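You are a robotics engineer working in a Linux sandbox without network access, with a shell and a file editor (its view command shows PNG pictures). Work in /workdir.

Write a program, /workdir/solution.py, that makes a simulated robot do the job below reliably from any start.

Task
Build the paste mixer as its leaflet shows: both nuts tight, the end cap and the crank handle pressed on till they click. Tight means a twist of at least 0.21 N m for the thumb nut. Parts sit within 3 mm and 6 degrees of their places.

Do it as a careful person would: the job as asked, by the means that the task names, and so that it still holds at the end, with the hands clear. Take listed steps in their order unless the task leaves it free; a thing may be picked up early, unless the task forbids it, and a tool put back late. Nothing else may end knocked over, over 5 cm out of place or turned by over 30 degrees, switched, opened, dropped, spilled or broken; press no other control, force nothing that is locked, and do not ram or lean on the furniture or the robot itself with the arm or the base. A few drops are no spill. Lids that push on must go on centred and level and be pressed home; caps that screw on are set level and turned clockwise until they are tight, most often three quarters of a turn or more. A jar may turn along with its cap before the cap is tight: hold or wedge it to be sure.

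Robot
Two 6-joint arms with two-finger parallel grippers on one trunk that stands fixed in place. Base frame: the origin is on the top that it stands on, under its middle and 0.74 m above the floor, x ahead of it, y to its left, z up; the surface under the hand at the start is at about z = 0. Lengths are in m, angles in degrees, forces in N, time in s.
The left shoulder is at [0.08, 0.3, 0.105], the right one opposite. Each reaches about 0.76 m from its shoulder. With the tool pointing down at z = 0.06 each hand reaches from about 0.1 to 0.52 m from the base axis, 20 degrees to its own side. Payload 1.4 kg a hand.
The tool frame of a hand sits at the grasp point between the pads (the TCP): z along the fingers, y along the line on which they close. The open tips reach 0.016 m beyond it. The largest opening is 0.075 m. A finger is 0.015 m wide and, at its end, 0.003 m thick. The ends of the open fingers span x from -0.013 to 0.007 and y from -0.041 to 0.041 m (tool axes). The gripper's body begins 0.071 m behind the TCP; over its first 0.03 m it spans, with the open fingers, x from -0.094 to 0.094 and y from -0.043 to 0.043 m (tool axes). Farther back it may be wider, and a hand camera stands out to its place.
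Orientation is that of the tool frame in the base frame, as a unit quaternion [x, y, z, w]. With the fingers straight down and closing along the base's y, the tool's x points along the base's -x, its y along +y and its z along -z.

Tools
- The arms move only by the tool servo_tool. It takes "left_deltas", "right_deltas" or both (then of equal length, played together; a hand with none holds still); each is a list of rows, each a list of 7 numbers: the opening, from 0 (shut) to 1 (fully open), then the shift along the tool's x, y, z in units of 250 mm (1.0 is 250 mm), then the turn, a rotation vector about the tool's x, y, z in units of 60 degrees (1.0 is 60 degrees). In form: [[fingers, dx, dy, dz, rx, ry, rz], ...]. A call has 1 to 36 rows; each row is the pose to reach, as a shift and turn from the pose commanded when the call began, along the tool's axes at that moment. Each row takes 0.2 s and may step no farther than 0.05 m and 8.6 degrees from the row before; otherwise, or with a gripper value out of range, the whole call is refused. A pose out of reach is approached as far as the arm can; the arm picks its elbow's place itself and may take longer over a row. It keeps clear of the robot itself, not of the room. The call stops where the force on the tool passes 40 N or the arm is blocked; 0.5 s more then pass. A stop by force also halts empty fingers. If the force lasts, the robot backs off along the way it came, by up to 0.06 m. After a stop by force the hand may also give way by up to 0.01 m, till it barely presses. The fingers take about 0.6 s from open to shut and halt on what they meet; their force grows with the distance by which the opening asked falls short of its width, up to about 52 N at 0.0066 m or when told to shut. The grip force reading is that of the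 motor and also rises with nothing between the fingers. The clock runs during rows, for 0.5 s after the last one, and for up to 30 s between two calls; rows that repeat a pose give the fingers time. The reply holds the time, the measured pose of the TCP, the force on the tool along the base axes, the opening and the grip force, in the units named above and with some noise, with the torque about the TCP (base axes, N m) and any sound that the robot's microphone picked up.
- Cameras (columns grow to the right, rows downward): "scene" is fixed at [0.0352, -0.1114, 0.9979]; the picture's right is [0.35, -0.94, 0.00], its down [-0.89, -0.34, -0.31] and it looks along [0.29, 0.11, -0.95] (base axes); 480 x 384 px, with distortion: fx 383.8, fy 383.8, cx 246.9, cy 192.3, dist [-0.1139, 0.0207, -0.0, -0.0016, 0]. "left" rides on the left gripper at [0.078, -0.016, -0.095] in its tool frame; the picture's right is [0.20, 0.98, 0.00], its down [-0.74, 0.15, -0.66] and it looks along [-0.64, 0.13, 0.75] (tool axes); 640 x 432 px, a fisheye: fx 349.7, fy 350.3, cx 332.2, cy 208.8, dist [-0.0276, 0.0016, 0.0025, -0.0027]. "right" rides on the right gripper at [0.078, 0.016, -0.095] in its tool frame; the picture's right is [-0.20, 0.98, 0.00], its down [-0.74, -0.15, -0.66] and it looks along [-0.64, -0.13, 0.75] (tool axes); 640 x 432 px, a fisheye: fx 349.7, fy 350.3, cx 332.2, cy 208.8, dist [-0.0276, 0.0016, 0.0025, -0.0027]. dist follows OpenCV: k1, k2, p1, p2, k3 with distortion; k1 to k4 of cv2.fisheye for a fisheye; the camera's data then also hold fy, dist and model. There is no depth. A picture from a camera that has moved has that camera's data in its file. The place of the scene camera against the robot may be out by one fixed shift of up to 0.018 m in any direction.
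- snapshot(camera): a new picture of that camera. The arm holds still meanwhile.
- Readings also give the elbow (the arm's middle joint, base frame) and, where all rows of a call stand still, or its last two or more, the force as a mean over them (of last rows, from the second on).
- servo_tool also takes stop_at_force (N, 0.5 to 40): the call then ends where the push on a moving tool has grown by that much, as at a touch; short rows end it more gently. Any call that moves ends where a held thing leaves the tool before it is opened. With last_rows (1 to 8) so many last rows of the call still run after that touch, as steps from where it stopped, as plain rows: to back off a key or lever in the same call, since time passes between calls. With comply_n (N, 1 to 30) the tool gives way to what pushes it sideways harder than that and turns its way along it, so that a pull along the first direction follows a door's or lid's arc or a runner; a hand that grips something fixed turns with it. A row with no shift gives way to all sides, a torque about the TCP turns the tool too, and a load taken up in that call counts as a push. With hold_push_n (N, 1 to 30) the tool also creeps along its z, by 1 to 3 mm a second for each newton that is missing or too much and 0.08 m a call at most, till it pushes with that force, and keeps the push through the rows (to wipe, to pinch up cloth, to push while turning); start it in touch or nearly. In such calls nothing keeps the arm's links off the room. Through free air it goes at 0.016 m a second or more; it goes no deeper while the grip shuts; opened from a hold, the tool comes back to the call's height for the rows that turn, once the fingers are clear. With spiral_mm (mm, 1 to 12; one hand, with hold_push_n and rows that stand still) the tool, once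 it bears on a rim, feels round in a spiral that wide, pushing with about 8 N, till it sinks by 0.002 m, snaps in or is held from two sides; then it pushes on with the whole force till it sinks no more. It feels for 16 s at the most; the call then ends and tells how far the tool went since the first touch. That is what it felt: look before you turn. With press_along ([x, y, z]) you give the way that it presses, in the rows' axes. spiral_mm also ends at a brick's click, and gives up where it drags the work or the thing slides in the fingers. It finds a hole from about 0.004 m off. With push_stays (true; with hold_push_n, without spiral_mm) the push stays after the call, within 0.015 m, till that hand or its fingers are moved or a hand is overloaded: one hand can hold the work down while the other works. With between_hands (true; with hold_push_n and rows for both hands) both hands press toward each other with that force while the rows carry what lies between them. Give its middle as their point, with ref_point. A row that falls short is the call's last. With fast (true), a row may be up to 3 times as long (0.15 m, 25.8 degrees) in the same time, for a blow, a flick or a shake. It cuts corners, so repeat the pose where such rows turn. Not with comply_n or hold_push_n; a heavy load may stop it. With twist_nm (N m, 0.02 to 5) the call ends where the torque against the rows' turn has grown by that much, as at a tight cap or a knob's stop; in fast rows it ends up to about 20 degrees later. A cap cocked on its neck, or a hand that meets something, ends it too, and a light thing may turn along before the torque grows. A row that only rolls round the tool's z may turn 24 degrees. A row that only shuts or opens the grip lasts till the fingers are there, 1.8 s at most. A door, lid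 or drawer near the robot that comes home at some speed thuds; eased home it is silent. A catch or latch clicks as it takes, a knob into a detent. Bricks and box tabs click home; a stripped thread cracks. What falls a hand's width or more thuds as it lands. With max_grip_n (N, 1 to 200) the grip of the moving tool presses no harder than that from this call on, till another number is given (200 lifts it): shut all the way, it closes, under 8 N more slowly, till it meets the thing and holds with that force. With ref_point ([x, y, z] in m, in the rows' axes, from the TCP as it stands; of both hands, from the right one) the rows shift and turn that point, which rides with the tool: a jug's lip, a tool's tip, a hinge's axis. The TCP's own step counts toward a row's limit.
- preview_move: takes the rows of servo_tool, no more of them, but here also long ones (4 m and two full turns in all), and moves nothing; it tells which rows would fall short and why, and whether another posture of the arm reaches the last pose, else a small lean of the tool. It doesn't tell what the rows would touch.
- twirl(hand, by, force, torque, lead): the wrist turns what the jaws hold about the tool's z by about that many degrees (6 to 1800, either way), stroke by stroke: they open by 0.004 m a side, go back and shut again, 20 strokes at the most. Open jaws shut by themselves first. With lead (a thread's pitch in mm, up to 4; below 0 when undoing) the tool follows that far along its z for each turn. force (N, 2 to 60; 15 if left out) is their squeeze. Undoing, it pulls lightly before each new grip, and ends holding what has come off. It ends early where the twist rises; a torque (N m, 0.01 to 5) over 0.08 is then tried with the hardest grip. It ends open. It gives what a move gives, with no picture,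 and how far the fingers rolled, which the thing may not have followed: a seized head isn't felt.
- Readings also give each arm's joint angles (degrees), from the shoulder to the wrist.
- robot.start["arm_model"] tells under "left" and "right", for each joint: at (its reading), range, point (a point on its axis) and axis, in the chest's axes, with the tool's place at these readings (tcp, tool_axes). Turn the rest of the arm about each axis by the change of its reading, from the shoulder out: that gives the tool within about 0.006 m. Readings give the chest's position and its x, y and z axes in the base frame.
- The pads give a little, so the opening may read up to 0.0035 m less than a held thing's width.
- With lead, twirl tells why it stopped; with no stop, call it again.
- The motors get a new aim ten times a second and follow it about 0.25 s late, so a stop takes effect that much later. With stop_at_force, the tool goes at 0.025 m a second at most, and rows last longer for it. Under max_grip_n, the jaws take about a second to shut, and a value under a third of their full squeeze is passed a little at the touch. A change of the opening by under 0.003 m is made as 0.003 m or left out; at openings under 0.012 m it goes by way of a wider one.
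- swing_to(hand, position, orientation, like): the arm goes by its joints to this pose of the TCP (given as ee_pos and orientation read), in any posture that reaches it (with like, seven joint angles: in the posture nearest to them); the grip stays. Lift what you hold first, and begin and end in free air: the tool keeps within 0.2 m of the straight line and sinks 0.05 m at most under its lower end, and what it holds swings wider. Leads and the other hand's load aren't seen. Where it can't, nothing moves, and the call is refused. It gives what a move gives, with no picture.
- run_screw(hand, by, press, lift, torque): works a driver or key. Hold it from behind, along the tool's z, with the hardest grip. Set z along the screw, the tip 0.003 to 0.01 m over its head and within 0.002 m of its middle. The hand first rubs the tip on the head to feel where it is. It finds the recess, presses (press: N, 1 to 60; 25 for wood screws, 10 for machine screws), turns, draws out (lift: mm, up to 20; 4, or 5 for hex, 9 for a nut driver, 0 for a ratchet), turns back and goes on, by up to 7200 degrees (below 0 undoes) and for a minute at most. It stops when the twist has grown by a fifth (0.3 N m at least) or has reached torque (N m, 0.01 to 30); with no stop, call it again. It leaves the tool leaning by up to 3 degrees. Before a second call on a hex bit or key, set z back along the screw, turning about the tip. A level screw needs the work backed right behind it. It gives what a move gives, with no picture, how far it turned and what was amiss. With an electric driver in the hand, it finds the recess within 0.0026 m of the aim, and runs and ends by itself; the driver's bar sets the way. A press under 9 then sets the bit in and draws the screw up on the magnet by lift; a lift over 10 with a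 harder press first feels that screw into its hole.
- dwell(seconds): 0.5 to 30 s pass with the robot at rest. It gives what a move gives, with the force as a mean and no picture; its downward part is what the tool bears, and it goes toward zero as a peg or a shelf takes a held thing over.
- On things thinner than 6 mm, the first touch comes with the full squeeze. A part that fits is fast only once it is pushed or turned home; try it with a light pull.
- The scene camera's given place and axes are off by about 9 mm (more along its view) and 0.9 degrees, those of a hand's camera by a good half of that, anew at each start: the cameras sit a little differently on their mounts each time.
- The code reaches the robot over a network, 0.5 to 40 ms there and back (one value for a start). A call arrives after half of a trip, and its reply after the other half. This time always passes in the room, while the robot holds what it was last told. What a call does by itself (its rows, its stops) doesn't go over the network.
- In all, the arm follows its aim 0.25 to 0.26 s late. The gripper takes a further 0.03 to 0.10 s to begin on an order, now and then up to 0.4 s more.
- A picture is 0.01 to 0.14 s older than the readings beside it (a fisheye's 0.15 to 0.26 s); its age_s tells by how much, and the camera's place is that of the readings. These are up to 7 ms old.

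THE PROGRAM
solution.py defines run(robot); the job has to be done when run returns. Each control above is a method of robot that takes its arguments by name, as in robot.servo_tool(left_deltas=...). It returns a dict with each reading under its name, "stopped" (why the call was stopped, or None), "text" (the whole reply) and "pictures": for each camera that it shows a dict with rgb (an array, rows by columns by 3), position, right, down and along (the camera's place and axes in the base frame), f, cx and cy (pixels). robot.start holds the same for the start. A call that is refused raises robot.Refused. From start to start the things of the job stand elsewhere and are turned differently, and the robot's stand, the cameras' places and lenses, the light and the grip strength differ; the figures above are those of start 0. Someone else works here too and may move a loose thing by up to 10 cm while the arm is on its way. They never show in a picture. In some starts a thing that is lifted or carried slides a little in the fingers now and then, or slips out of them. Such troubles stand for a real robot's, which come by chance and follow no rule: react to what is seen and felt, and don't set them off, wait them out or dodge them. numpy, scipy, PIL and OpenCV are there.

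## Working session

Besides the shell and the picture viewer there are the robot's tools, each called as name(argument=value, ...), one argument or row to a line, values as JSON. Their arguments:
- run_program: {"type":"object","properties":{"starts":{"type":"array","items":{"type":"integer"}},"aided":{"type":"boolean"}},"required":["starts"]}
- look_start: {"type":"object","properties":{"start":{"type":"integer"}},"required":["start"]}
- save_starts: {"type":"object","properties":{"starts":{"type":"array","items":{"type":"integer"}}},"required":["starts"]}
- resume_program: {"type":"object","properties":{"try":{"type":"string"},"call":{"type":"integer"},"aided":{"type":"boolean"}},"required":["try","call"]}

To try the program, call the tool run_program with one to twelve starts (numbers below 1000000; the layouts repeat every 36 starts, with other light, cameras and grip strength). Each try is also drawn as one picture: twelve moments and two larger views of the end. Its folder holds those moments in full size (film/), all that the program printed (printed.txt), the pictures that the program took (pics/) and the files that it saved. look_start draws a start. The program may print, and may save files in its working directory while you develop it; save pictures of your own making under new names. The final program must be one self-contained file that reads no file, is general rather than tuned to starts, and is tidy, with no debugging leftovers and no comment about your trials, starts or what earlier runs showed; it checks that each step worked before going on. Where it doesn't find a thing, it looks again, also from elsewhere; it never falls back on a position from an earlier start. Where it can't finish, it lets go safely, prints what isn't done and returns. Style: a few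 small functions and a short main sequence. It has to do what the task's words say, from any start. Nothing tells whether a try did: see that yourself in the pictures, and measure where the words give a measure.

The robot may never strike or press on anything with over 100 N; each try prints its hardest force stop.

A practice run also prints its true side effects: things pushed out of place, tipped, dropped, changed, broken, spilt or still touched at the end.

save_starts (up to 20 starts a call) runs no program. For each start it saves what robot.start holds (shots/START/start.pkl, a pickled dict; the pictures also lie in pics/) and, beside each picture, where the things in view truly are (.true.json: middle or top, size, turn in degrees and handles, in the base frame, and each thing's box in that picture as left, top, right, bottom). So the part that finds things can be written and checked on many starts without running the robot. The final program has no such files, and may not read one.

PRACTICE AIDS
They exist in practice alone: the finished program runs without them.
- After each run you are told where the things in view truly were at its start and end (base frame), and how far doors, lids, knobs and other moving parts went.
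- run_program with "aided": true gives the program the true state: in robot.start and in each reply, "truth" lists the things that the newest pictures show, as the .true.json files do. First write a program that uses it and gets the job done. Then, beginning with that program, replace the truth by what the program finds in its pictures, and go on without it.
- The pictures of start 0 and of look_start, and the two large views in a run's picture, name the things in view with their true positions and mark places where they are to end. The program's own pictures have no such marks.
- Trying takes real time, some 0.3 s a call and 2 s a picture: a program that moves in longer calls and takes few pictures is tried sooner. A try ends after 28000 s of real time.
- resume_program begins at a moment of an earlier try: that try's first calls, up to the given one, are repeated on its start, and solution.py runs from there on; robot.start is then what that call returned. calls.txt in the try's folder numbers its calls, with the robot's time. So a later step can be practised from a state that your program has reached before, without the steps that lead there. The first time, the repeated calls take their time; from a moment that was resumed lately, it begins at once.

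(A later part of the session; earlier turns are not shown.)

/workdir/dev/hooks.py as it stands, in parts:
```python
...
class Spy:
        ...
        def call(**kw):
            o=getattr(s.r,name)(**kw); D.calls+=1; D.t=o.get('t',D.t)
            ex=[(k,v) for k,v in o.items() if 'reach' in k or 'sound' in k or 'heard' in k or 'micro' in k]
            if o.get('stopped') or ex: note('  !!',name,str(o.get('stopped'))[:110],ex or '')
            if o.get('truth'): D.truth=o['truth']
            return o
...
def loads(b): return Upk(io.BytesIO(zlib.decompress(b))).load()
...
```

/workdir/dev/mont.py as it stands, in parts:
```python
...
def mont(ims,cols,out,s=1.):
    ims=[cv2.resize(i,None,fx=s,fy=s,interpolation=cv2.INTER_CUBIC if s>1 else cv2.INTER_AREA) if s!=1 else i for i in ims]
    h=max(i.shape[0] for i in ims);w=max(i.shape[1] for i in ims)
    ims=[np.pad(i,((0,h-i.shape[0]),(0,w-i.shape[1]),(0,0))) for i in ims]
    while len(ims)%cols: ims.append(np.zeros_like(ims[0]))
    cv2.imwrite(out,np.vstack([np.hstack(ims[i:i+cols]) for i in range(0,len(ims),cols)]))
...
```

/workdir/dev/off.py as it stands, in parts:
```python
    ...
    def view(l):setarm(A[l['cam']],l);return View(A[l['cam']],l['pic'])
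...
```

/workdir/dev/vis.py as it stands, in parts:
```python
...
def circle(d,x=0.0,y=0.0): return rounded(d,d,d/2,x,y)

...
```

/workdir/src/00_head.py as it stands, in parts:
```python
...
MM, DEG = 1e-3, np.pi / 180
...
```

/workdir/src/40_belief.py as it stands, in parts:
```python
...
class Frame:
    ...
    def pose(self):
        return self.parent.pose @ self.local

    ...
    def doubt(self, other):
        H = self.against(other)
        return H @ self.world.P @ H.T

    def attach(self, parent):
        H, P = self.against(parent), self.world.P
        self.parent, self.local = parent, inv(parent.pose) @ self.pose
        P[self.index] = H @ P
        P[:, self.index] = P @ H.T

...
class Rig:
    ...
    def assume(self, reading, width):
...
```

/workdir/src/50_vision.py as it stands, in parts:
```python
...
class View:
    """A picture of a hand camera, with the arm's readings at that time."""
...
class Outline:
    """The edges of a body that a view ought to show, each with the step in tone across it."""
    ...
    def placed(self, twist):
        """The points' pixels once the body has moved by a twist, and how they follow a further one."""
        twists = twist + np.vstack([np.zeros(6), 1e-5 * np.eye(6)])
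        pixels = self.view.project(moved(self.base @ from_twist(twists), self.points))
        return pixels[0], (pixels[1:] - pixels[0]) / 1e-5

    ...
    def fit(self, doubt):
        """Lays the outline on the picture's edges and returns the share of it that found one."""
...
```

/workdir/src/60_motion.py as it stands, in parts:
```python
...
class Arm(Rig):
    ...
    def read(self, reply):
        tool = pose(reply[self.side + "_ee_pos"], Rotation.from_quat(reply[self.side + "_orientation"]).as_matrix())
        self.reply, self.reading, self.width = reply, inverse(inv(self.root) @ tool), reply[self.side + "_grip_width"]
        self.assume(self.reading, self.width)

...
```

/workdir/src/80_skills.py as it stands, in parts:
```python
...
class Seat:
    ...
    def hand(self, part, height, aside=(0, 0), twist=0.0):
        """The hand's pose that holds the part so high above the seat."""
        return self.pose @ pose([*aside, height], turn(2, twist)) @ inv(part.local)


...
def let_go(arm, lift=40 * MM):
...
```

```bash
cd /workdir && cat src/65_plan.py src/70_look.py src/80_skills.py src/90_main.py; cat dev/hooks.py dev/build.py
```

```text
# ---------------------------------------------------------------- choosing grips

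PAD, TIP_BELOW_PAD = np.array([2.0, 0, 11]) * MM, 7.2 * MM
GRIPS = {"long sleeve": (20, 41), "short sleeve": (20, 17), "bush": (18, 8.4), "drive gear": (18, 33),
         "small gear": (20, 18.4), "nut": (29.5, 10.5), "cap": (18, 9.7), "beater": (11, 73), "handle": (22, 20),
         "crank": (22, 8.4), "deck": (54, 1), "cover": (44, 1), "bowl": (10, 36)}


def pointing(place, azimuth, tilt):
    """Hand poses with the pads at a place; the fingers lean from straight down toward the azimuth."""
    return pose(place, turn(2, azimuth) @ turn(1, -tilt) @ np.diag([-1.0, 1, -1])) @ pose(-PAD)


def grips(part, T):
    """Ways to hold the part where it rests at T, as hand poses in the part's frame, and how poor each is."""
    height = GRIPS[part.name][1] * MM
    tilts, around = np.radians(np.arange(-40, 61, 5))[:, None], np.radians(np.arange(0, 360, 15))
    if abs(T[2, 2]) < 0.7:
        along = heading(T[:3, 2]) + np.array([0, np.pi])
        hands = pointing(moved(T, height * UP)[0], along, tilts)
    elif part.name == "bowl":
        wall = pose([0, 53 * MM, height], turn(0, -10 * DEG))
        hands = (T @ spin(around) @ wall)[:, None, None] @ pointing(0 * UP, np.array([0, np.pi]), tilts[4:17:2])
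    elif part.name in ("deck", "cover", "crank"):
        places = [[x * MM, 0, height + z * MM] for x in ((12, 22) if part.name == "crank" else range(-45, 46, 15))
                  for z in ((0,) if part.name == "crank" else (0, 6))]
        hands = T @ pointing(np.array(places)[:, None, None], np.array([0, np.pi]), tilts[2:19:2])
    else:
        hands = T @ pointing(height * UP, around, tilts[2::2])
    hands = hands.reshape(-1, 4, 4)
    pad = moved(hands, PAD)[:, 0, 2]
    tip = moved(hands, np.array([[7.3, 0, 15.7], [-3.8, 0, 15.7], [-16, 0, 2]]) * MM)[..., 2].min(1)
    held = inv(T) @ rise(np.maximum(pad - TIP_BELOW_PAD, 1.2 * MM) - tip) @ hands
    place = moved(held, PAD)[:, 0]
    cost = (np.arccos(-held[:, 2, 2].clip(-1, 1)) / (45 * DEG)) ** 2
    if part.name in ("deck", "cover"):
        cost += (place[:, 0] / (35 * MM)) ** 2 + place[:, 2] / (8 * MM)
    return held, cost


def strain(arm, T, lifts):
    """How awkward it is for the arm to hold the hand at each pose and at the given heights above it."""
    q = arm.reading_for(rise(np.array(lifts))[:, None] @ T)
    spare = slack(q).min(0)
    cost = 0.5 * np.exp(-spare / (8 * DEG)) + ((q[0, :, 4:] / np.radians([60, 150])) ** 2).sum(1)
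    return np.where(spare > 3 * DEG, cost, np.inf)


def crowding(arm, T, width, ignore):
    gap = arm.room(rise(np.array([4, 25]) * MM)[:, None] @ T, width, (arm.other.hand, *arm.other.fingers, *ignore), False)
    return np.where(gap.min(0) > 1.5 * MM, np.exp(-gap / (3 * MM)).sum(0) * 4, np.inf)


def best_carry(arm, part, T, goals, lift, held=None):
    """The cheapest way for an arm to take the part from T to one of the goals: cost, grip and goal."""
    width = GRIPS[part.name][0] * MM
    if held is None:
        held, cost = grips(part, T)
        cost += strain(arm, T @ held, [0, 40 * MM])
        good = np.argsort(cost)[:min(np.isfinite(cost).sum(), 120)]
        held, cost = held[good], cost[good] + crowding(arm, T @ held[good], width + 11 * MM, [part])
    else:
        held, cost = held[None], np.zeros(1)
    hands = (goals[:, None] @ held).reshape(-1, 4, 4)
    cost = np.tile(cost, len(goals)) + strain(arm, hands, [-10 * MM, lift + 10 * MM])
    order = np.argsort(cost)[:np.isfinite(cost).sum()]
    for batch in np.array_split(order[:900], range(60, min(len(order), 900), 60)):
        total = cost[batch] + crowding(arm, hands[batch], width + 7 * MM, [part])
        if np.isfinite(total).any():
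            goal, grip = divmod(batch[total.argmin()], len(held))
            return total.min(), held[grip], goals[goal]
    return np.inf, None, None


def resting_places(part, count):
    """Poses for the part on bare table, well clear of everything else."""
    world = part.world
    free = cv2.distanceTransform(np.uint8(world.bare & ~taken(part)), cv2.DIST_L2, 5) * CELL
    cells = np.argwhere((free > 35 * MM) & (np.abs(MAP_X[:, None] - 0.32) < 0.18) & (np.abs(MAP_Y) < 0.45))
    cells = cells[RANDOM.integers(len(cells), size=10 * count)]
    places = pose(np.c_[MAP_X[cells[:, 0]], MAP_Y[cells[:, 1]], 0 * cells[:, 0]], turn(2, RANDOM.uniform(0, 7, len(cells))))
    places = places @ RESTS[part.name][0]
    cells = np.int32((moved(places, part.solids[0].points[::9])[..., :2] - [MAP_X[0], MAP_Y[0]]) / CELL)
    return places[free[cells[..., 0], cells[..., 1]].min(1) > 22 * MM][:count]


def plan_carry(part, goals, lift):
    """Arm, grip and goal for the next carry, and whether the goal is just a stop on the table."""
    arms, T = part.world.arms, part.pose
    plans = [(*best_carry(arm, part, T, goals, lift), arm, False) for arm in arms]
    for k, stop in enumerate(resting_places(part, 80)):
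        if min(plan[0] for plan in plans) < 5 + k / 6:
            break
        stops = pose(stop[:3, 3] * [1, 1, 0]) @ spin(np.arange(8) * np.pi / 4) if stop[2, 2] > 0.9 and part.name in ROUND \
            else stop[None]
        first = min(((*best_carry(arm, part, T, stops, 30 * MM), arm) for arm in arms), key=lambda plan: plan[0])
        if np.isfinite(first[0]):
            second = min(best_carry(arm, part, stop, goals, lift)[0] for arm in arms)
            plans.append((0.4 * first[0] + min(second, 30) + 2, *first[1:], True))
    cost, held, goal, arm, stop = min(plans, key=lambda plan: plan[0])
    note("plan", part.name, arm.side, "cost %.1f" % cost, "stop" if stop else "", len(plans), "tilt", None if held is None else round(np.arccos(-held[2, 2]) / DEG))  #DEV
    if not np.isfinite(cost):
        raise Setback("no grip reaches the " + part.name)
    return arm, held, goal, stop
# ---------------------------------------------------------------- looking

SWEEP = ([(yaw, -35, 108, 84, 0, 0) for yaw in (25, 0, -25, -50)]
         + [(yaw, -25, 100, 84, 25, -90) for yaw in (-25, 5, 35, 65, 95)]
         + [(yaw, 12, 70, 80, -25, 90) for yaw in (20, 0, -20, -40, -60)]
         + [(yaw, -15, 95, 84, -20, 100) for yaw in (-65, -90)])


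def sweep(arm):
    """Pictures of the whole table from high above."""
    views = []
    arm.other.park()
    arm.opening = 20 * MM
    for degrees in SWEEP:
        goal = np.radians(degrees) * arm.mirror
        if arm.room(arm.pose_at(goal)) > 12 * MM:
            arm.travel(goal)
            arm.play(arm.aim[None])
            views.append(arm.snap())
    arm.park()
    return views


def sight_fingers(arm):
    """Finds how the camera sits on the hand, from the fingers against the wall."""
    arm.follow([np.radians([0, 5, 70, 75, 0, 0]), np.radians([-10, -40, 90, 50, 0, 0]) * arm.mirror])
    for opening in (75, 50, 28):
        arm.grip(opening * MM)
        view = arm.snap()
        shares = [match(view, finger)[0] for finger in arm.fingers]
        note("fingers", np.round(shares, 2))  #DEV
    arm.park()


def add_obstacle(world, solids, T=np.eye(4)):
    Body(world, "obstacle", solids, known=True).local = T


def map_obstacles(world, views):
    """Notes the leaflet and whatever else of wood or copper stands about, and where the table is bare."""
    base, leaflet = world.all("base")[0], world.all("leaflet")[0]
    for T in guesses(leaflet, views, (0.62, base.centre[1], 0.15))[:1]:
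        leaflet.local, leaflet.known = T @ spin(np.pi * (T[0, 1] < 0)), True
    plan = top_view(views, 12 * MM)
    brown = np.uint8((likeness(plan[..., 1:], (tone(WOOD) - tone(GREY))[1:]) > 0.75) & ~taken(world.arms[0].hand))
    tall = cv2.morphologyEx(brown, cv2.MORPH_OPEN, np.ones((13, 13)))
    for mask, height in ((tall, 100), (brown & ~cv2.dilate(tall, np.ones((9, 9))), 12)):
        for contour in cv2.findContours(mask, cv2.RETR_EXTERNAL, cv2.CHAIN_APPROX_SIMPLE)[0]:
            if np.ptp(contour, axis=0).max() * CELL > 45 * MM:
                add_obstacle(world, [Solid(GLOSS, [0, height], (contour[:, 0, ::-1] * CELL + [MAP_X[0], MAP_Y[0]]) / MM)])
    world.bare = np.tile(np.abs(MAP_Y - base.centre[1]) < 0.47, (len(MAP_X), 1))


def survey(world):
    """Calibrates both arms on the mixer's base and finds the parts."""
    add_obstacle(world, [lathe(GLOSS, [0, 60, 61, 600], [110, 110, 60, 60])])
    for arm in world.arms:
        add_obstacle(world, [Solid(GLOSS, [0, 20], box(76, 204)), Solid(GLOSS, [20, 160], disc(100))], rise(-0.105) @ arm.root)
        sight_fingers(arm)
    world.views = views = [view for arm in world.arms for view in sweep(arm)]
    base = world.all("base")[0]
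    T = guesses(base, views, None)[0]
    lay(base, T @ spin(np.pi * (T[1, 0] > 0)), 15, 5)
    shares = [match(view, base)[0] for view in best_views(base, views, 20)]
    note("base", np.round(shares, 2))  #DEV
    for body in list(world.bodies):
        if not body.known and body.name != "leaflet":
            locate(body, views)
    map_obstacles(world, views)
    world.now()


def look(arm, *bodies):
    """Takes a picture and matches the mixer and the given bodies. Returns the matched share of each."""
    view = arm.snap()
    for body in arm.world.bodies:
        if body.name in ("base", "deck", "cover") and body.fitted and body not in bodies:
            match(view, body, 0.6)
    return [match(view, body)[0] for body in bodies]


def viewpoints(arm, place, distance, steepest=10, flattest=60):
    """Joint angles from which the camera has a free sight of a place, the nearest first."""
    count = 3000
    T = pointing(0 * UP, RANDOM.uniform(-np.pi, np.pi, count), RANDOM.uniform(-35, 45, count) * DEG)
    T = T @ spin(RANDOM.uniform(-50, 50, count) * DEG, 0)
    eye, spot = np.moveaxis(moved(T @ arm.camera.local, np.array([0 * UP, distance * unit(np.array([0, -0.27, 1]))])), 1, 0)
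    T[:, :3, 3] += place - spot
    q, slope = arm.reading_for(T), np.arccos((eye - spot)[:, 2] / distance) / DEG
    good = np.flatnonzero((slack(q) > 3 * DEG) & (slope > steepest) & (slope < flattest))[:150]
    good = good[arm.room(T[good]) > 15 * MM]
    good = good[np.argsort(norm(q[good] - arm.reading, axis=1))]
    return q[good], (place + eye - spot)[good]


def views_of(arm, place, distance, count, **slopes):
    """Pictures of a place from different sides."""
    views, (options, eyes) = [], viewpoints(arm, place, distance, **slopes)
    while len(views) < count and len(options):
        apart = 0.0
        if backdrop(arm.world, eyes[0], place[None], (arm.hand, *arm.fingers))[0][0]:
            arm.other.park()
            arm.travel(options[0])
            arm.play(arm.aim[None])
            views.append(arm.snap())
            apart = 0.5 * distance
        others = norm(eyes - eyes[0], axis=1) > apart
        options, eyes = options[others], eyes[others]
    return views


def find(part):
    """Looks for a part that is not where it was thought: near that place, behind the stand, then all over."""
    world = part.world
    places = [part.centre * [1, 1, 0]] if part.known else []
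    places += [stand.centre * [1, 1, 0] + [0.07, 0, 0] for stand in world.all("stand") if stand.known]
    part.known = part.fitted = False
    for place in places:
        arm = world.arms[int(place[1] < 0)]
        arm.other.park()
        views = views_of(arm, place + 20 * MM * UP, 0.26, 3, flattest=40)
        if views and locate(part, views, (*place[:2], 0.2)):
            break
    else:
        locate(part, [view for arm in world.arms for view in sweep(arm)])
    world.now()
    if not part.known:
        raise Setback("the %s is nowhere to be seen" % part.name)
# ---------------------------------------------------------------- handling

class Seat:
    """Where a part belongs on another one (mm), how far it slides down to there, and how many turns of it fit."""

    def __init__(self, parent, x, z, depth, ways=24):
        self.parent, self.local, self.depth, self.ways = parent, pose([x * MM, 0, z * MM]), depth * MM, ways

    @property
    def pose(self):
        return self.parent.pose @ self.local

    def turns(self):
        return self.pose @ spin(np.arange(self.ways) * 2 * np.pi / self.ways)

    def choose(self, T):
        self.local = inv(self.parent.pose) @ T

    def offset(self, part):
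        return (inv(self.pose) @ part.pose)[:3, 3]

    def hand(self, part, height, aside=(0, 0), twist=0.0):
        """The hand's pose that holds the part so high above the seat."""
        return self.pose @ pose([*aside, height], turn(2, twist)) @ inv(part.local)


def pick(arm, part, held):
    """Grips the part after looking at it from close by, and lifts it."""
    width = GRIPS[part.name][0] * MM
    arm.other.park()
    arm.opening = width + 11 * MM
    arm.travel(arm.reading_for(rise(40 * MM) @ part.pose @ held))
    for height, doubt in ((35 * MM, 3), (12 * MM, 1)):
        arm.glide(rise(height) @ part.pose @ held)
        part.loosen(spread([doubt, doubt, 0], [0, 0, doubt * (part.name not in ROUND)]), pose(part.centre))
        if look(arm, part)[0] < 0.4:
            arm.glide(rise(40 * MM) @ part.pose @ held)
            find(part)
            raise Setback("the %s was not where it had been seen" % part.name)
    arm.settle(rise(2 * MM) @ part.pose @ held, 1.0 * MM)
    arm.glide(part.pose @ held)
    look(arm, part)
    arm.grip(0)
    note("gripped", part.name, "width %.1f" % (arm.width / MM), "off", show(inv(held) @ inv(part.pose) @ arm.hand.pose))  #DEV
    part.attach(arm.hand)
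    arm.load, part.fitted = part, False
    part.loosen(spread([0.7, 1.5, 0.7], [2, 2, 2]), arm.hand.pose @ pose(PAD))
    arm.glide(rise(40 * MM) @ arm.hand.pose)
    check_load(arm)


def check_load(arm):
    part = arm.load
    before = part.local
    share = look(arm, part)[0]
    note("  held %.2f" % share, show(pose(-PAD) @ part.local @ inv(before) @ pose(PAD)), "w %.1f" % (arm.width / MM))  #DEV


def line_up(arm, part, seat):
    """Brings the held part just above the mouth of its seat."""
    arm.travel(arm.reading_for(seat.hand(part, seat.depth + 10 * MM)))
    for height, within in ((6 * MM, 1.2 * MM), (3 * MM, 0.6 * MM)):
        arm.glide(seat.hand(part, seat.depth + height))
        part.loosen(spread(0.3, 0.5), arm.hand.pose @ pose(PAD))
        check_load(arm)
        arm.settle(seat.hand(part, seat.depth + height), within)


def ease_down(arm, part, seat, floor=0.0, twist=0.0):
    """Lowers the held part to a height above its seat; where it catches, it circles under light pressure."""
    radius, step, height = 0.0, 9 * MM, seat.offset(part)[2]
    while height > floor + 1.2 * MM:
        angles = np.arange(1, 13) * np.pi / 6 if radius else np.zeros(1)
        goal = max(height - step, floor - 5 * MM)
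        arm.glide(*[seat.hand(part, goal, radius * np.array([np.cos(a), np.sin(a)]), twist * radius / (4 * MM) * np.sin(2 * a))
                    for a in angles], seat.hand(part, goal))
        gain, height = height - seat.offset(part)[2], seat.offset(part)[2]
        note("  down r %.1f" % (radius / MM), seat.offset(part) / MM, arm.reply[arm.side + "_force"])  #DEV
        free = height - goal < 4.5 * MM
        radius, step = (0.0, min(1.3 * step, 16 * MM)) if free else (radius + 1.2 * MM * (gain < 2 * MM or not radius), 7 * MM)
        if radius > 7 * MM:
            raise Setback("the %s does not go down" % part.name)


def let_go(arm, lift=40 * MM):
    part = arm.load
    arm.lead = np.zeros(6)
    arm.glide(arm.hand.pose)
    part.attach(arm.world)
    arm.load = None
    arm.grip(GRIPS[part.name][0] * MM + 7 * MM)
    heights = np.linspace(0, lift, 9)
    reached = np.cumprod(slack(arm.reading_for(rise(heights) @ arm.hand.pose)) > DEG)
    arm.glide(rise(heights[max(reached.sum() - 1, 0)]) @ arm.hand.pose)


def set_down(arm, T):
    """Puts the held part on the table."""
    part = arm.load
    arm.travel(arm.reading_for(rise(30 * MM) @ T @ inv(part.local)))
    check_load(arm)
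    arm.glide(rise(6 * MM) @ T @ inv(part.local), rise(2 * MM) @ T @ inv(part.local), rise(-3 * MM) @ T @ inv(part.local))
    let_go(arm)
    lay(part, T, 3, 5)
    look(arm, part)


def fetch(part, seat):
    """Gets the part into a hand that can take it to the seat, by way of the table if need be."""
    for _ in range(4):
        arm, held, goal, stop = plan_carry(part, seat.turns(), seat.depth)
        if not stop:
            seat.choose(goal)
        pick(arm, part, held)
        if not stop:
            return arm
        set_down(arm, goal)
    raise Setback("the %s cannot be brought to its place" % part.name)


def fit(part, seat):
    arm = fetch(part, seat)
    line_up(arm, part, seat)
    ease_down(arm, part, seat)
    check_load(arm)
    let_go(arm)
    part.attach(seat.parent)
    part.loosen(spread(1, 1))
    share = look(arm, part)[0]
    note("FITTED", part.name, "%.2f" % share, show(inv(seat.pose) @ part.pose))  #DEV
    part.tie(seat.parent, seat.pose, spread([0.5, 0.5, 0.2], [0.3, 0.3, 30]))
    part.fitted = True
# ---------------------------------------------------------------- the job

def steps(world):
    base, deck = world.all("base")[0], world.all("deck")[0]
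    return [("long sleeve", fit, Seat(base, -POST, 16, 115)), ("long sleeve", fit, Seat(base, POST, 16, 115)),
            ("bowl", fit, Seat(base, 0, 16, 10)), ("deck", fit, Seat(base, 0, 72, 59, 1)),
            ("bush", fit, Seat(deck, PIN, 6, 20)),
            ("beater", fit, Seat(deck, -BEARING, -50, 56)), ("beater", fit, Seat(deck, BEARING, -50, 56)),
            ("drive gear", fit, Seat(deck, PIN, 14, 12, 4))]


def run(robot):
    world = World()
    for side in ("left", "right"):
        Arm(world, robot, side)
    for name, solids in SHAPES.items():
        for _ in range(1 + (name in PAIRS)):
            Body(world, name, solids)
    first = resume(world)  #DEV
    if first < 0: survey(world)
    world.all("base")[0].fitted = True
    for k, (name, skill, seat) in enumerate(steps(world)):
        if k < first: continue  #DEV
        checkpoint(world, k, name)  #DEV
        part = min((p for p in world.all(name) if not p.fitted), key=lambda p: norm(p.centre - seat.pose[:3, 3]) + 9 * (not p.known))
        for attempt in range(2):
            try:
                if not part.known:
                    find(part)
                skill(part, seat)
                break
            except Setback as trouble:
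                note("SETBACK", trouble)
                if any(arm.load for arm in world.arms):
                    return


# ---- dev hooks
import pickle, time, base64, zlib, io, traceback
np.set_printoptions(precision=1, suppress=True, linewidth=200, legacy='1.25')
class D: f=None; calls=0; t=0; shots=[]; world=None; truth={}; t0=time.time(); robot=None
def show(T): return to_twist(T)*np.r_[[1e3]*3,[1/DEG]*3]
def note(*a):
    if D.f is None: D.f=open('out.txt','w')
    print('[%d]'%D.calls,' '.join(' '.join(str(x) for x in a).split()),file=D.f,flush=True)
class Spy:
    def __init__(s,r): s.r=r; s.start=r.start; s.Refused=r.Refused
    def __getattr__(s,name):
        def call(**kw):
            o=getattr(s.r,name)(**kw); D.calls+=1; D.t=o.get('t',D.t)
            ex=[(k,v) for k,v in o.items() if 'reach' in k or 'sound' in k or 'heard' in k or 'micro' in k]
            if o.get('stopped') or ex: note('  !!',name,str(o.get('stopped'))[:110],ex or '')
            if o.get('truth'): D.truth=o['truth']
            return o
        return call
class Pk(pickle.Pickler):
    def persistent_id(s,o):
        if isinstance(o,Spy): return 'robot'
        if isinstance(o,type) and globals().get(o.__name__) is o and o.__name__!='Rotation': return 'class '+o.__name__
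        if isinstance(o,View): return 'none'
        if isinstance(o,list):
            for k,v in SHAPES.items():
                if o is v: return 'shape '+k
class Upk(pickle.Unpickler):
    def persistent_load(s,p):
        return D.robot if p=='robot' else None if p=='none' else SHAPES[p[6:]] if p[:5]=='shape' else globals()[p[6:]]
_sinit=Solid.__init__
Solid.__getstate__=lambda s:s.args
_SC={}
def _sset(s,st):
    key=pickle.dumps(st)
    if key not in _SC: _sinit(s,*st[0],**st[1]); _SC[key]=vars(s)
    vars(s).update(_SC[key])
Solid.__setstate__=_sset
def dumps(w): b=io.BytesIO(); Pk(b).dump(w); return zlib.compress(b.getvalue(),1)
def loads(b): return Upk(io.BytesIO(zlib.decompress(b))).load()
def checkpoint(world,k,name):
    note('=== STEP',k,name,'t %.0f real %.0f cpu %.0f'%(D.t,time.time()-D.t0,time.process_time()))
    open('cp%02d.bin'%k,'wb').write(dumps(world))
    if k>=STOP: raise KeyboardInterrupt
def resume(world):
    if not RESUME: return -1
    w=loads(base64.b64decode(RESUME[1])); vars(world).update(vars(w)); world.world=world
    for f in world.frames:
        f.world=world
        if f.parent is w: f.parent=world
    for a in world.arms:
        if a.side+'_ee_pos' in D.robot.start: a.read(D.robot.start)
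    D.calls=RESUME[2]
    return RESUME[0]
_vi=View.__init__
def _vinit(s,arm,picture):
    _vi(s,arm,picture); s.call=D.calls
    if D.robot: D.shots.append((D.calls,arm.side,{k:v for k,v in picture.items() if k!='rgb'},dumps(arm.world)))
View.__init__=_vinit
_run=run
def run(robot):
    D.robot=Spy(robot); D.t0=time.time()
    try: _run(D.robot)
    except KeyboardInterrupt: pass
    except Exception: note(traceback.format_exc()); raise
    finally:
        note('END t %.0f real %.0f cpu %.0f'%(D.t,time.time()-D.t0,time.process_time())); pickle.dump(D.shots,open('shots.pkl','wb'))
"""build.py [stop=N] [from=runs/X:step] [extra=file]"""
import sys,glob,base64,re
o=dict(a.split('=') for a in sys.argv[1:])
s='\n\n'.join(open(f).read() for f in sorted(glob.glob('/workdir/src/*.py')))
if 'extra' in o:s+='\n'+open(o['extra']).read()
res=None
if 'from' in o:
    run,k=o['from'].split(':');call=int(re.search(r'\[(\d+)\] === STEP %s '%k,open(run+'/out.txt').read())[1])
    res=(int(k),base64.b64encode(open(run+'/cp%02d.bin'%int(k),'rb').read()).decode(),call);print('resume',run,'call',call)
open('/workdir/solution.py','w').write(s+open('/workdir/dev/hooks.py').read()+'STOP=%s\nRESUME=%r\n'%(o.get('stop',99),res))
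```

```bash
cd /workdir && ls view | head -50; cat dev/off.py dev/fake.py dev/mont.py dev/crop.py
```

```text
m.png
m0.png
m1.png
s0.png
import sys,pickle,glob,time;sys.path.insert(0,'/workdir/dev')
from mont import mont
for f in sorted(glob.glob('/workdir/src/[0-5]*.py')):exec(compile(open(f).read(),f,'exec'))
np.set_printoptions(precision=2,suppress=True,linewidth=200,legacy='1.25')
note=print
NAMES={'mixer base':'base','mixer bowl':'bowl','gear deck':'deck','gear cover':'cover','crank arm':'crank','thumb nut':'nut','crank handle':'handle','end cap':'cap'}
def draw(view,body,size=300,fit=True):
    o=Outline(view,body)
    if o.length<25:return np.zeros((size,size,3),np.uint8)
    sh=o.fit(body.doubt(view.arm.camera)*(1 if fit else 1e-6))
    px,_=o.placed(o.twist);c=(px.min(0)+px.max(0))/2;h=int(np.ptp(px,axis=0).max()*.6)+8;s=size/2/h
    im=cv2.getRectSubPix(np.uint8(255*np.clip(o.view.rgb/200,0,1)**.7),(2*h,2*h),tuple(map(float,c)))[:,:,::-1];im=cv2.resize(im,(size,size),interpolation=cv2.INTER_CUBIC)
    for u,g in zip(px,o.good):cv2.circle(im,tuple((((u-c)*s+size/2-.5)*16).astype(int)),14,(0,255,0) if g else (255,0,255),-1,cv2.LINE_AA,4)
    im=np.ascontiguousarray(im[::-1,::-1]);cv2.putText(im,'%s %.2f'%(body.name,sh),(3,14),0,.5,(0,255,255),1);return im
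def setarm(a,l):
    a.reading=inverse(inv(a.root)@l['T']);a.width=l['o'][a.side+'_grip_width'];a.assume(a.reading,a.width)
def boot(run):
    log=pickle.load(open(run+'/log.pkl','rb'));w=World();A={s:Rig(w,s) for s in('left','right')}
    for n in SHAPES:
        for k in range(1+(n in PAIRS)):Body(w,n,SHAPES[n])
    def view(l):setarm(A[l['cam']],l);return View(A[l['cam']],l['pic'])
    fs=[]
    for l in log:
        if l['tag']=='finger':
            v=view(l);fs+=[match(v,f,.4)[0] for f in v.arm.fingers]
    print('fingers',np.array(fs),[to_twist(inv(MOUNT[s])@a.camera.local)[:3]*1e3 for s,a in A.items()])
    V=[view(l) for l in log if l['tag']=='survey']
    T={}
    for l in log:
        for t in l['truth'] or []:T[(t['name'],*np.round(t['centre'][:2],2))]=dict(t,name=NAMES.get(t['name'],t['name']))
    return w,A,V,list(T.values())
"""Dry run: survey from the recorded pictures, then ideal motion without vision."""
import sys,os,pickle,time
exec(compile(open('/workdir/solution.py').read(),'solution.py','exec'))
log=pickle.load(open(f'/workdir/runs/006_start{sys.argv[1]}/log.pkl','rb'));os.makedirs('/tmp/f'+sys.argv[1],exist_ok=True);os.chdir('/tmp/f'+sys.argv[1])
class Fake:
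    Refused=ValueError
    def __init__(s):
        s.start=pickle.load(open(f'/workdir/shots/{sys.argv[1]}/start.pkl','rb'));s.T={k:pose(s.start[k+'_ee_pos'],Rotation.from_quat(s.start[k+'_orientation']).as_matrix()) for k in('left','right')};s.t=0
    def servo_tool(s,**kw):
        k='left' if 'left_deltas' in kw else 'right';r=np.array(kw[k+'_deltas']);P=s.T[k]@from_twist(np.vstack([np.zeros(6),r[:,1:]*ROW_UNITS]));d=norm(to_twist(inv(P[:-1])@P[1:]).reshape(-1,2,3),axis=2)
        assert (d<np.array([.05,8.6*DEG])*(3 if kw.get('fast') else 1)).all() and len(r)<=36,d
        s.T[k]=P[-1];s.t+=.55+.2*len(r)
        return {k+'_ee_pos':P[-1][:3,3],k+'_orientation':Rotation.from_matrix(P[-1][:3,:3]).as_quat(),k+'_grip_width':max(r[-1,0]*.075,.018),k+'_force':[0,0,0],'stopped':None,'text':'','t':s.t}
    def snapshot(s,camera):return s.start
def old(arm,tag):
    keep=arm.reading,arm.width;out=[]
    for l in log:
        if l['tag']==tag and l['cam']==arm.side:
            arm.reading=inverse(inv(arm.root)@l['T']);arm.width=l['o'][arm.side+'_grip_width'];arm.assume(arm.reading,arm.width);out.append(View(arm,l['pic']))
    arm.reading,arm.width=keep;arm.world.now();return out
sweep=lambda arm:old(arm,'survey')
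def sight_fingers(arm):
    [match(v,f) for v in old(arm,'finger')[:3] for f in arm.fingers];arm.world.now();arm.park()
look=lambda arm,*b:[1]*len(b)
run(Fake())
import sys,cv2,numpy as np,pickle
def mont(ims,cols,out,s=1.):
    ims=[cv2.resize(i,None,fx=s,fy=s,interpolation=cv2.INTER_CUBIC if s>1 else cv2.INTER_AREA) if s!=1 else i for i in ims]
    h=max(i.shape[0] for i in ims);w=max(i.shape[1] for i in ims)
    ims=[np.pad(i,((0,h-i.shape[0]),(0,w-i.shape[1]),(0,0))) for i in ims]
    while len(ims)%cols: ims.append(np.zeros_like(ims[0]))
    cv2.imwrite(out,np.vstack([np.hstack(ims[i:i+cols]) for i in range(0,len(ims),cols)]))
if __name__=='__main__':
    log=pickle.load(open(sys.argv[1]+'/log.pkl','rb'))
    ims=[]
    for i in map(int,sys.argv[4:]):
        im=log[i]['pic']['rgb'][:,:,::-1]
        im=np.ascontiguousarray(im[::-1,::-1] if log[i]['cam']!='scene' else im)
        cv2.putText(im,str(i),(5,20),0,.7,(0,255,255),2);ims.append(im)
    mont(ims,int(sys.argv[2]),'view/m.png',float(sys.argv[3]))
import sys;sys.path.insert(0,'dev')
from an import *
log=pickle.load(open('runs/005_start8/log.pkl','rb'))
ims=[]
for i in map(int,sys.argv[3:]):
    l=log[i];p=l['pic'];C=campose(p);X=ap(inv(C),l['tag'][1]);u=proj(p,X);h=int(float(sys.argv[2])/np.linalg.norm(X)*350)
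    im=cv2.getRectSubPix(p['rgb'],(2*h,2*h),tuple(map(float,u)))[::-1,::-1,::-1]
    im=cv2.resize((255*np.clip(im/np.percentile(im,99),0,1)**.7).astype(np.uint8),(380,380),interpolation=cv2.INTER_CUBIC);cv2.putText(im,str(i),(5,20),0,.7,(0,255,255),2);ims.append(im)
mont(ims,int(sys.argv[1]),'view/m.png')
```

View /workdir/shots/8/pics/000_scene.png

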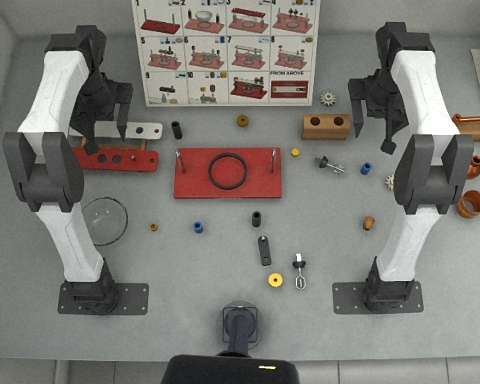

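```bash
cd /workdir && python3 - <<'E'
import re
p='src/80_skills.py';s=open(p).read()
s=s.replace("    let_go(arm)\n    part.attach(seat.parent)","    let_go(arm, max(seat.depth, 35 * MM))\n    part.attach(seat.parent)")
open(p,'w').write(s)
E
python3 dev/build.py
```

```text
(no output)
```

run_program(
  starts=[8],
  aided=true,
)

```text
start 8: the program ran to its end; ended at 374 s after 343 calls; force stops 0; side effects: mx deck is still touched; picture: runs/008_start8/film.png
truly, at the start (base frame, m): mixer base middle [0.355, 0.03, 0.066], turned -90.0 degrees; mixer bowl middle [0.224, 0.305, 0.024], turned 85.0 degrees; gear deck middle [0.39, 0.315, 0.025], turned -93.0 degrees; gear cover middle [0.471, 0.31, 0.015], turned -93.0 degrees; long sleeve middle [0.46, 0.154, 0.028], turned -96.0 degrees; short sleeve middle [0.218, 0.095, 0.015], turned -10.0 degrees; beater middle [0.372, -0.212, 0.013], turned 158.0 degrees; small gear middle [0.329, -0.364, 0.01], turned 64.0 degrees; long sleeve middle [0.232, -0.036, 0.028], turned 10.0 degrees; short sleeve middle [0.362, -0.298, 0.015], turned 57.0 degrees; beater middle [0.117, -0.129, 0.013], turned 93.0 degrees; small gear middle [0.561, -0.223, 0.01], turned 59.0 degrees; bush middle [0.223, 0.199, 0.004], turned -11.0 degrees; drive gear middle [0.214, -0.406, 0.035], turned -122.0 degrees; crank arm middle [0.166, -0.053, 0.015], turned 8.0 degrees; thumb nut middle [0.496, -0.005, 0.007], turned -20.0 degrees
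truly, at the end (base frame, m): mixer base middle [0.355, 0.03, 0.066], turned -90.0 degrees; mixer bowl middle [0.224, 0.305, 0.024], turned 85.0 degrees; gear deck middle [0.355, 0.029, 0.085], turned -90.0 degrees; gear cover middle [0.471, 0.31, 0.015], turned -93.0 degrees; long sleeve middle [0.355, 0.134, 0.044], turned -96.0 degrees; short sleeve middle [0.218, 0.095, 0.015], turned -10.0 degrees; beater middle [0.372, -0.212, 0.013], turned 158.0 degrees; small gear middle [0.329, -0.364, 0.01], turned 64.0 degrees; long sleeve middle [0.355, -0.074, 0.044], turned -19.0 degrees; short sleeve middle [0.362, -0.298, 0.015], turned 57.0 degrees; beater middle [0.117, -0.129, 0.013], turned 93.0 degrees; small gear middle [0.561, -0.223, 0.01], turned 59.0 degrees; bush middle [0.223, 0.199, 0.004], turned -11.0 degrees; drive gear middle [0.214, -0.406, 0.035], turned -122.0 degrees; crank arm middle [0.166, -0.053, 0.015], turned 8.0 degrees; thumb nut middle [0.496, -0.005, 0.007], turned -20.0 degrees
```

```bash
cd /workdir && cat $(ls -d runs/* | tail -1)/out.txt | cut -c1-170
```

```text
[3] fingers [0.9 1. ]
[5] fingers [1. 1.]
[7] fingers [1. 1.]
[11] fingers [1. 1.]
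[13] fingers [1. 1.]
[15] fingers [1. 0.9]
[116] base [0.9 0.9 0.8 0.9 0.9 0.9 0.9 0.8 0.8 0.9 1. 0.8 0.9 1. 1. 1. 1. 1. 1. 0.8]
[116] locate deck [0.94, 0.95]
[116] locate cover [0.9, 0.98]
[116] locate stand [0.0, 0.0, 0.46, 0.0, 0.52, 0.45]
[116] locate bowl [0.58, 0.0, 0.0, 0.0, 0.0, 0.0]
[116] locate drive gear [0.86, 0.85, 0.87, 0.86]
[116] locate long sleeve [1.0]
[116] locate long sleeve [0.0, 0.95]
[116] locate crank [0.91, 0.74]
[116] locate short sleeve [0.94]
[116] locate short sleeve [0.97]
[116] locate beater [0.99, 0.4]
[116] locate beater [0.97, 0.3]
[116] locate small gear [0.0, 0.0, 0.79, 0.8, 0.82]
[116] locate small gear [0.0, 0.0, 0.0, 0.0, 0.0, 0.0]
[116] locate nut [1.0]
[116] locate nut [1.0]
[116] locate handle [0.81, 1.0]
[116] locate cap [1.0]
[116] locate bush [0.97]
[116] === STEP 0 long sleeve t 121 real 99 cpu 16
[116] plan long sleeve left cost 0.8 2 tilt 20
[127] gripped long sleeve width 18.9 off [-1.3 0.5 -0.3 0.2 -0.3 0.1]
[129] held 0.91 [-0.2 0.5 -0.3 -0.1 -0.1 -0.2] w 18.9
[132] held 0.87 [ 0. 0. -0.1 -0. 0.1 -0.2] w 18.9
[137] held 0.87 [ 0.1 0. -0. -0. -0. -0.2] w 18.9
[140] down r 0.0 [ -0.7 -0.8 109.7] [1.5, -0.2, 0.8]
[141] down r 0.0 [-0.2 -1.1 98.3] [1.8, -0.5, 0.6]
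[142] down r 0.0 [ 0. -0.4 82.8] [1.6, -0.5, 0.6]
[143] down r 0.0 [-0.3 -0.4 67.8] [1.8, -0.9, 0.8]
[144] down r 0.0 [ 0.3 -1. 53.9] [0.5, -0.1, 0.5]
[145] down r 0.0 [ 0.8 -0.5 40.1] [0.8, -0.7, 0.4]
[146] down r 0.0 [ 0.5 -1.3 27.3] [1.1, 0.7, 0.4]
[147] down r 0.0 [ 1.2 -1.3 14.1] [0.1, 0.8, 1.1]
[148] down r 0.0 [ 1.2 -1.3 0.7] [0.4, -0.2, 1.2]
[149] held 0.81 [-0. 0. 0. 0.1 -0. 0.1] w 18.9
[153] FITTED long sleeve 0.78 [ 0.8 0.3 0.6 -0.3 -0.7 -0.3]
[153] === STEP 1 long sleeve t 167 real 135 cpu 17
[153] plan long sleeve right cost 0.9 2 tilt 20
[163] gripped long sleeve width 18.9 off [-0.2 -0.1 -1. -0.1 -0.4 -0. ]
[165] held 0.85 [-0.2 -0.2 -0.4 0.1 -0.1 0.1] w 18.9
[168] held 0.85 [-0. 0. -0.1 0. -0.1 0.1] w 18.9
[172] held 0.91 [ 0.1 0. -0.1 0. -0.1 0.1] w 18.9
[175] down r 0.0 [ -0.8 -0.5 107. ] [2.3, 0.6, 0.6]
[176] down r 0.0 [-0. -0.6 94.1] [-3.3, -1.5, -1.8]
[177] down r 0.0 [ 0.4 -1.1 77.7] [-0.7, -0.7, -1.1]
[178] down r 0.0 [ 0.3 -1.4 59.9] [1.3, 1.3, 0.8]
[179] down r 0.0 [ 0.6 -1.3 43.3] [0.9, 1.6, -0.1]
[180] down r 0.0 [ 0.8 -0.6 28.1] [1.4, 0.3, -0.5]
[181] down r 0.0 [ 0.7 -0.9 14. ] [0.6, 0.7, 0.9]
[182] down r 0.0 [0.6 0.2 0.4] [-0.4, -0.4, 0.8]
[183] held 0.84 [ 0.1 0. -0.1 0. -0.1 -0.1] w 18.9
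[187] FITTED long sleeve 0.76 [ 0.4 -0.2 1.1 0.4 -0.4 0.4]
[187] === STEP 2 bowl t 200 real 167 cpu 17
[187] plan bowl left cost 0.3 2 tilt 10
[201] locate bowl [0.38, 0.0, 0.0, 0.0, 0.0, 0.0]
[297] locate bowl [0.59, 0.0, 0.0, 0.0, 0.0, 0.0]
[297] SETBACK the bowl was not where it had been seen
[297] plan bowl left cost 0.3 2 tilt 10
[308] !! servo_tool None [('left hand out of reach, approached as far as the arm can', "row 8 (row 8: the arm would meet the robot's body; short by 0.003 m and 4.0 degree
[308] SETBACK out of reach
[308] === STEP 3 deck t 332 real 265 cpu 21
[308] plan deck left cost 3.1 2 tilt 20
[318] gripped deck width 53.1 off [ 0. -0. -1.2 -0.1 -0.1 -0.2]
[320] held 0.91 [-0.8 0.2 -0.1 1. 0.1 -0.3] w 53.1
[323] held 0.92 [-0.1 -0. 0.1 -0. 0. -0. ] w 53.1
[330] held 0.94 [-0.1 -0. 0.1 -0. -0.1 0. ] w 53.1
[334] down r 0.0 [-1.9 -1.5 48.8] [2.2, -1.3, -1.5]
[335] down r 0.0 [-0.3 0.1 35.3] [1.7, -2.2, -0.5]
[336] down r 0.0 [-0.3 0.3 18.5] [2.7, -1.4, -1.7]
[337] down r 0.0 [0.3 0.1 1.7] [2.2, -0.4, -0.7]
[338] down r 0.0 [0.4 0. 1.4] [2.7, -1.4, 3.3]
[339] down r 1.2 [ 0.3 -0. 1.6] [1.0, 0.1, -0.1]
[340] down r 2.4 [ 0.3 -0.1 1.5] [0.0, 0.0, 1.0]
[341] down r 3.6 [0.3 0. 1.5] [1.3, -0.3, 2.0]
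[342] down r 4.8 [0.2 0. 1.5] [0.6, -0.4, 2.5]
[343] down r 6.0 [-0.4 0.5 1.5] [0.3, -0.8, -0.6]
[343] SETBACK the deck does not go down
[343] END t 374 real 313 cpu 21
```

```bash
cd /workdir && ls runs/008_start8 runs/008_start8/pics | head -30; ls runs/008_start8/pics | wc -l; sed -n 1,5p runs/008_start8/calls.txt | cut -c1-200; grep -n "meet the robot" runs/008_start8/out.txt; du -sh runs; df -h /workdir | tail -1
```

```text
runs/008_start8:
calls.txt
cp00.bin
cp01.bin
cp02.bin
cp03.bin
film
film.png
out.txt
pics
printed.txt
shots.pkl
solution.py

runs/008_start8/pics:
000_left.json
000_left.png
000_right.json
000_right.png
000_scene.json
000_scene.png
003_left.json
003_left.png
005_left.json
005_left.png
008_left.json
008_left.png
013_right.json
013_right.png
015_right.json
202
1 2.8 s servo_tool
2 3.7 s servo_tool
3 3.8 s snapshot
4 5.0 s servo_tool
5 5.0 s snapshot
66:[308] !! servo_tool None [('left hand out of reach, approached as far as the arm can', "row 8 (row 8: the arm would meet the robot's body; short by 0.003 m and 4.0 degrees)")]
1.1G	runs
/dev/vda        252G  2.7G   79G   4% /
```

```bash
cd /workdir && ls runs/008_start8/pics | grep png | tr '\n' ' ' | cut -c1-900; python3 - <<'E'
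import pickle
s=pickle.load(open('/workdir/runs/008_start8/shots.pkl','rb'))
print(len(s),[x[0] for x in s][:60]);print(s[0][2])
E
cat runs/008_start8/pics/003_left.json
```

```text
000_left.png 000_right.png 000_scene.png 003_left.png 005_left.png 008_left.png 013_right.png 015_right.png 017_right.png 022_left.png 025_left.png 029_left.png 032_left.png 036_left.png 039_left.png 043_left.png 046_left.png 049_left.png 053_left.png 056_left.png 060_left.png 063_left.png 066_left.png 070_left.png 073_left.png 080_right.png 083_right.png 087_right.png 090_right.png 094_right.png 097_right.png 101_right.png 104_right.png 107_right.png 111_right.png 114_right.png 118_right.png 121_right.png 124_right.png 128_right.png 131_right.png 138_left.png 140_left.png 145_left.png 149_left.png 152_left.png 157_left.png 171_left.png 175_left.png 180_right.png 182_right.png 185_right.png 188_right.png 191_right.png 196_right.png 208_right.png 212_right.png 217_left.png 221_left.png 224_left.png 228_left.png 231_left.png 234_left.png 237_left.png 241_left.png 244_left.png 247_left.png 
98 [3, 5, 7, 11, 13, 15, 19, 22, 25, 28, 31, 34, 37, 40, 43, 46, 49, 52, 55, 58, 61, 64, 69, 72, 75, 78, 81, 84, 87, 90, 93, 96, 99, 102, 105, 108, 111, 114, 119, 121, 126, 129, 132, 137, 149, 153, 157, 159, 162, 165, 168, 172, 183, 187, 191, 195, 198, 201, 204, 207]
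{'position': array([0.1771, 0.2625, 0.3647]), 'right': array([ 0.1397,  0.9695, -0.2014]), 'down': array([-0.4811,  0.2442,  0.842 ]), 'along': array([ 0.8654, -0.0207,  0.5006]), 'f': 349.7, 'cx': 332.2, 'cy': 208.8, 'fy': 350.3, 'dist': array([-0.0276,  0.0016,  0.0025, -0.0027]), 'model': 'fisheye', 'age_s': 0.184}
{"position": [0.1771, 0.2625, 0.3647], "right": [0.1397, 0.9695, -0.2014], "down": [-0.4811, 0.2442, 0.842], "along": [0.8654, -0.0207, 0.5006], "f": 349.7, "cx": 332.2, "cy": 208.8, "fy": 350.3, "dist": [-0.0276, 0.0016, 0.0025, -0.0027], "model": "fisheye", "age_s": 0.184}
```

```bash
cd /workdir && cat > dev/sh.py <<'E'
"""sh.py RUN cols size  call[:name[:name..]] ...   (name '-' = whole picture; suffix ! = no fit)"""
import sys,pickle,glob,time,os;sys.path.insert(0,'/workdir/dev')
os.environ['OMP_NUM_THREADS']='1'
from mont import mont
for f in sorted(glob.glob('/workdir/src/*.py'))+['/workdir/dev/hooks.py']:exec(compile(open(f).read(),f,'exec'))
np.set_printoptions(precision=2,suppress=True,linewidth=200,legacy='1.25')
note=print
def rundir(r): return r if os.path.isdir(r) else sorted(glob.glob('/workdir/runs/%s*'%r))[-1] if r!='.' else sorted(glob.glob('/workdir/runs/*'))[-1]
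_S={}
def shots(run):
    run=rundir(run)
    if run not in _S:
        s=pickle.load(open(run+'/shots.pkl','rb'))
        fs=sorted((f for f in glob.glob(run+'/pics/*.png') if 'scene' not in f),key=lambda f:int(os.path.basename(f).split('_')[0]))[-len(s):]
        _S[run]={x[0]:(*x,f) for x,f in zip(s,fs)}
    return _S[run]
def state(run,call,world=None):
    c,side,meta,blob,f=shots(run)[call];assert side in f,(side,f)
    w=loads(blob);arm=next(a for a in w.arms if a.side==side)
    if world is not None:
        b=next(a for a in world.arms if a.side==side);b.reading,b.width=arm.reading,arm.width;b.assume(b.reading,b.width);w,arm=world,b
    return w,View(arm,dict(meta,rgb=cv2.imread(f)[:,:,::-1]))
def draw(view,body,size=300,fit=True,extra=None):
    o=Outline(view,body)
    if o.length<25:return np.zeros((size,size,3),np.uint8)
    sh=o.fit((body.doubt(view.arm.camera)+(0 if extra is None else np.diag(extra**2)))*(1 if fit else 1e-6))
    px,_=o.placed(o.twist);c=(px.min(0)+px.max(0))/2;h=int(np.ptp(px,axis=0).max()*.6)+12;s=size/2/h
    im=cv2.getRectSubPix(np.uint8(255*np.clip(o.view.rgb/200,0,1)**.7),(2*h,2*h),tuple(map(float,c)))[:,:,::-1];im=cv2.resize(im,(size,size),interpolation=cv2.INTER_CUBIC)
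    for u,g in zip(px,o.good):cv2.circle(im,tuple((((u-c)*s+size/2-.5)*16).astype(int)),14,(0,255,0) if g else (255,0,255),-1,cv2.LINE_AA,4)
    im=np.ascontiguousarray(im[::-1,::-1]);cv2.putText(im,'%s %.2f'%(body.name,sh),(3,14),0,.5,(0,255,255),1);return im
def nearest(w,v,name):
    return min((b for b in w.bodies if b.name.startswith(name.replace('_',' ')) and b.known),key=lambda b:norm(b.centre-v.arm.hand.pose[:3,3]))
def whole(v,size):
    im=np.uint8(255*np.clip(v.rgb/200,0,1)**.7)[::-1,::-1,::-1];return np.ascontiguousarray(cv2.resize(im,(size*640//432,size),interpolation=cv2.INTER_AREA if size<432 else cv2.INTER_CUBIC))
if __name__=='__main__':
    ims=[];size=int(sys.argv[3])
    for a in sys.argv[4:]:
        c,*names=a.split(':');w,v=state(sys.argv[1],int(c))
        for n in names or ['-']:
            im=whole(v,size) if n=='-' else draw(v,nearest(w,v,n.strip('!')),size,n[-1]!='!')
            cv2.putText(im,c,(3,size-6),0,.5,(0,255,255),1);ims.append(im)
    mont(ims,int(sys.argv[2]),'/workdir/view/m.png')
E
python3 dev/sh.py 008 3 330 191 195 198 191:bowl 195:bowl 198:bowl
```

```text
Traceback (most recent call last):
  File "/workdir/dev/sh.py", line 40, in <module>
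    im=whole(v,size) if n=='-' else draw(v,nearest(w,v,n.strip('!')),size,n[-1]!='!')
                                           ~~~~~~~^^^^^^^^^^^^^^^^^^
  File "/workdir/dev/sh.py", line 32, in nearest
    return min((b for b in w.bodies if b.name.startswith(name.replace('_',' ')) and b.known),key=lambda b:norm(b.centre-v.arm.hand.pose[:3,3]))
ValueError: min() iterable argument is empty
```

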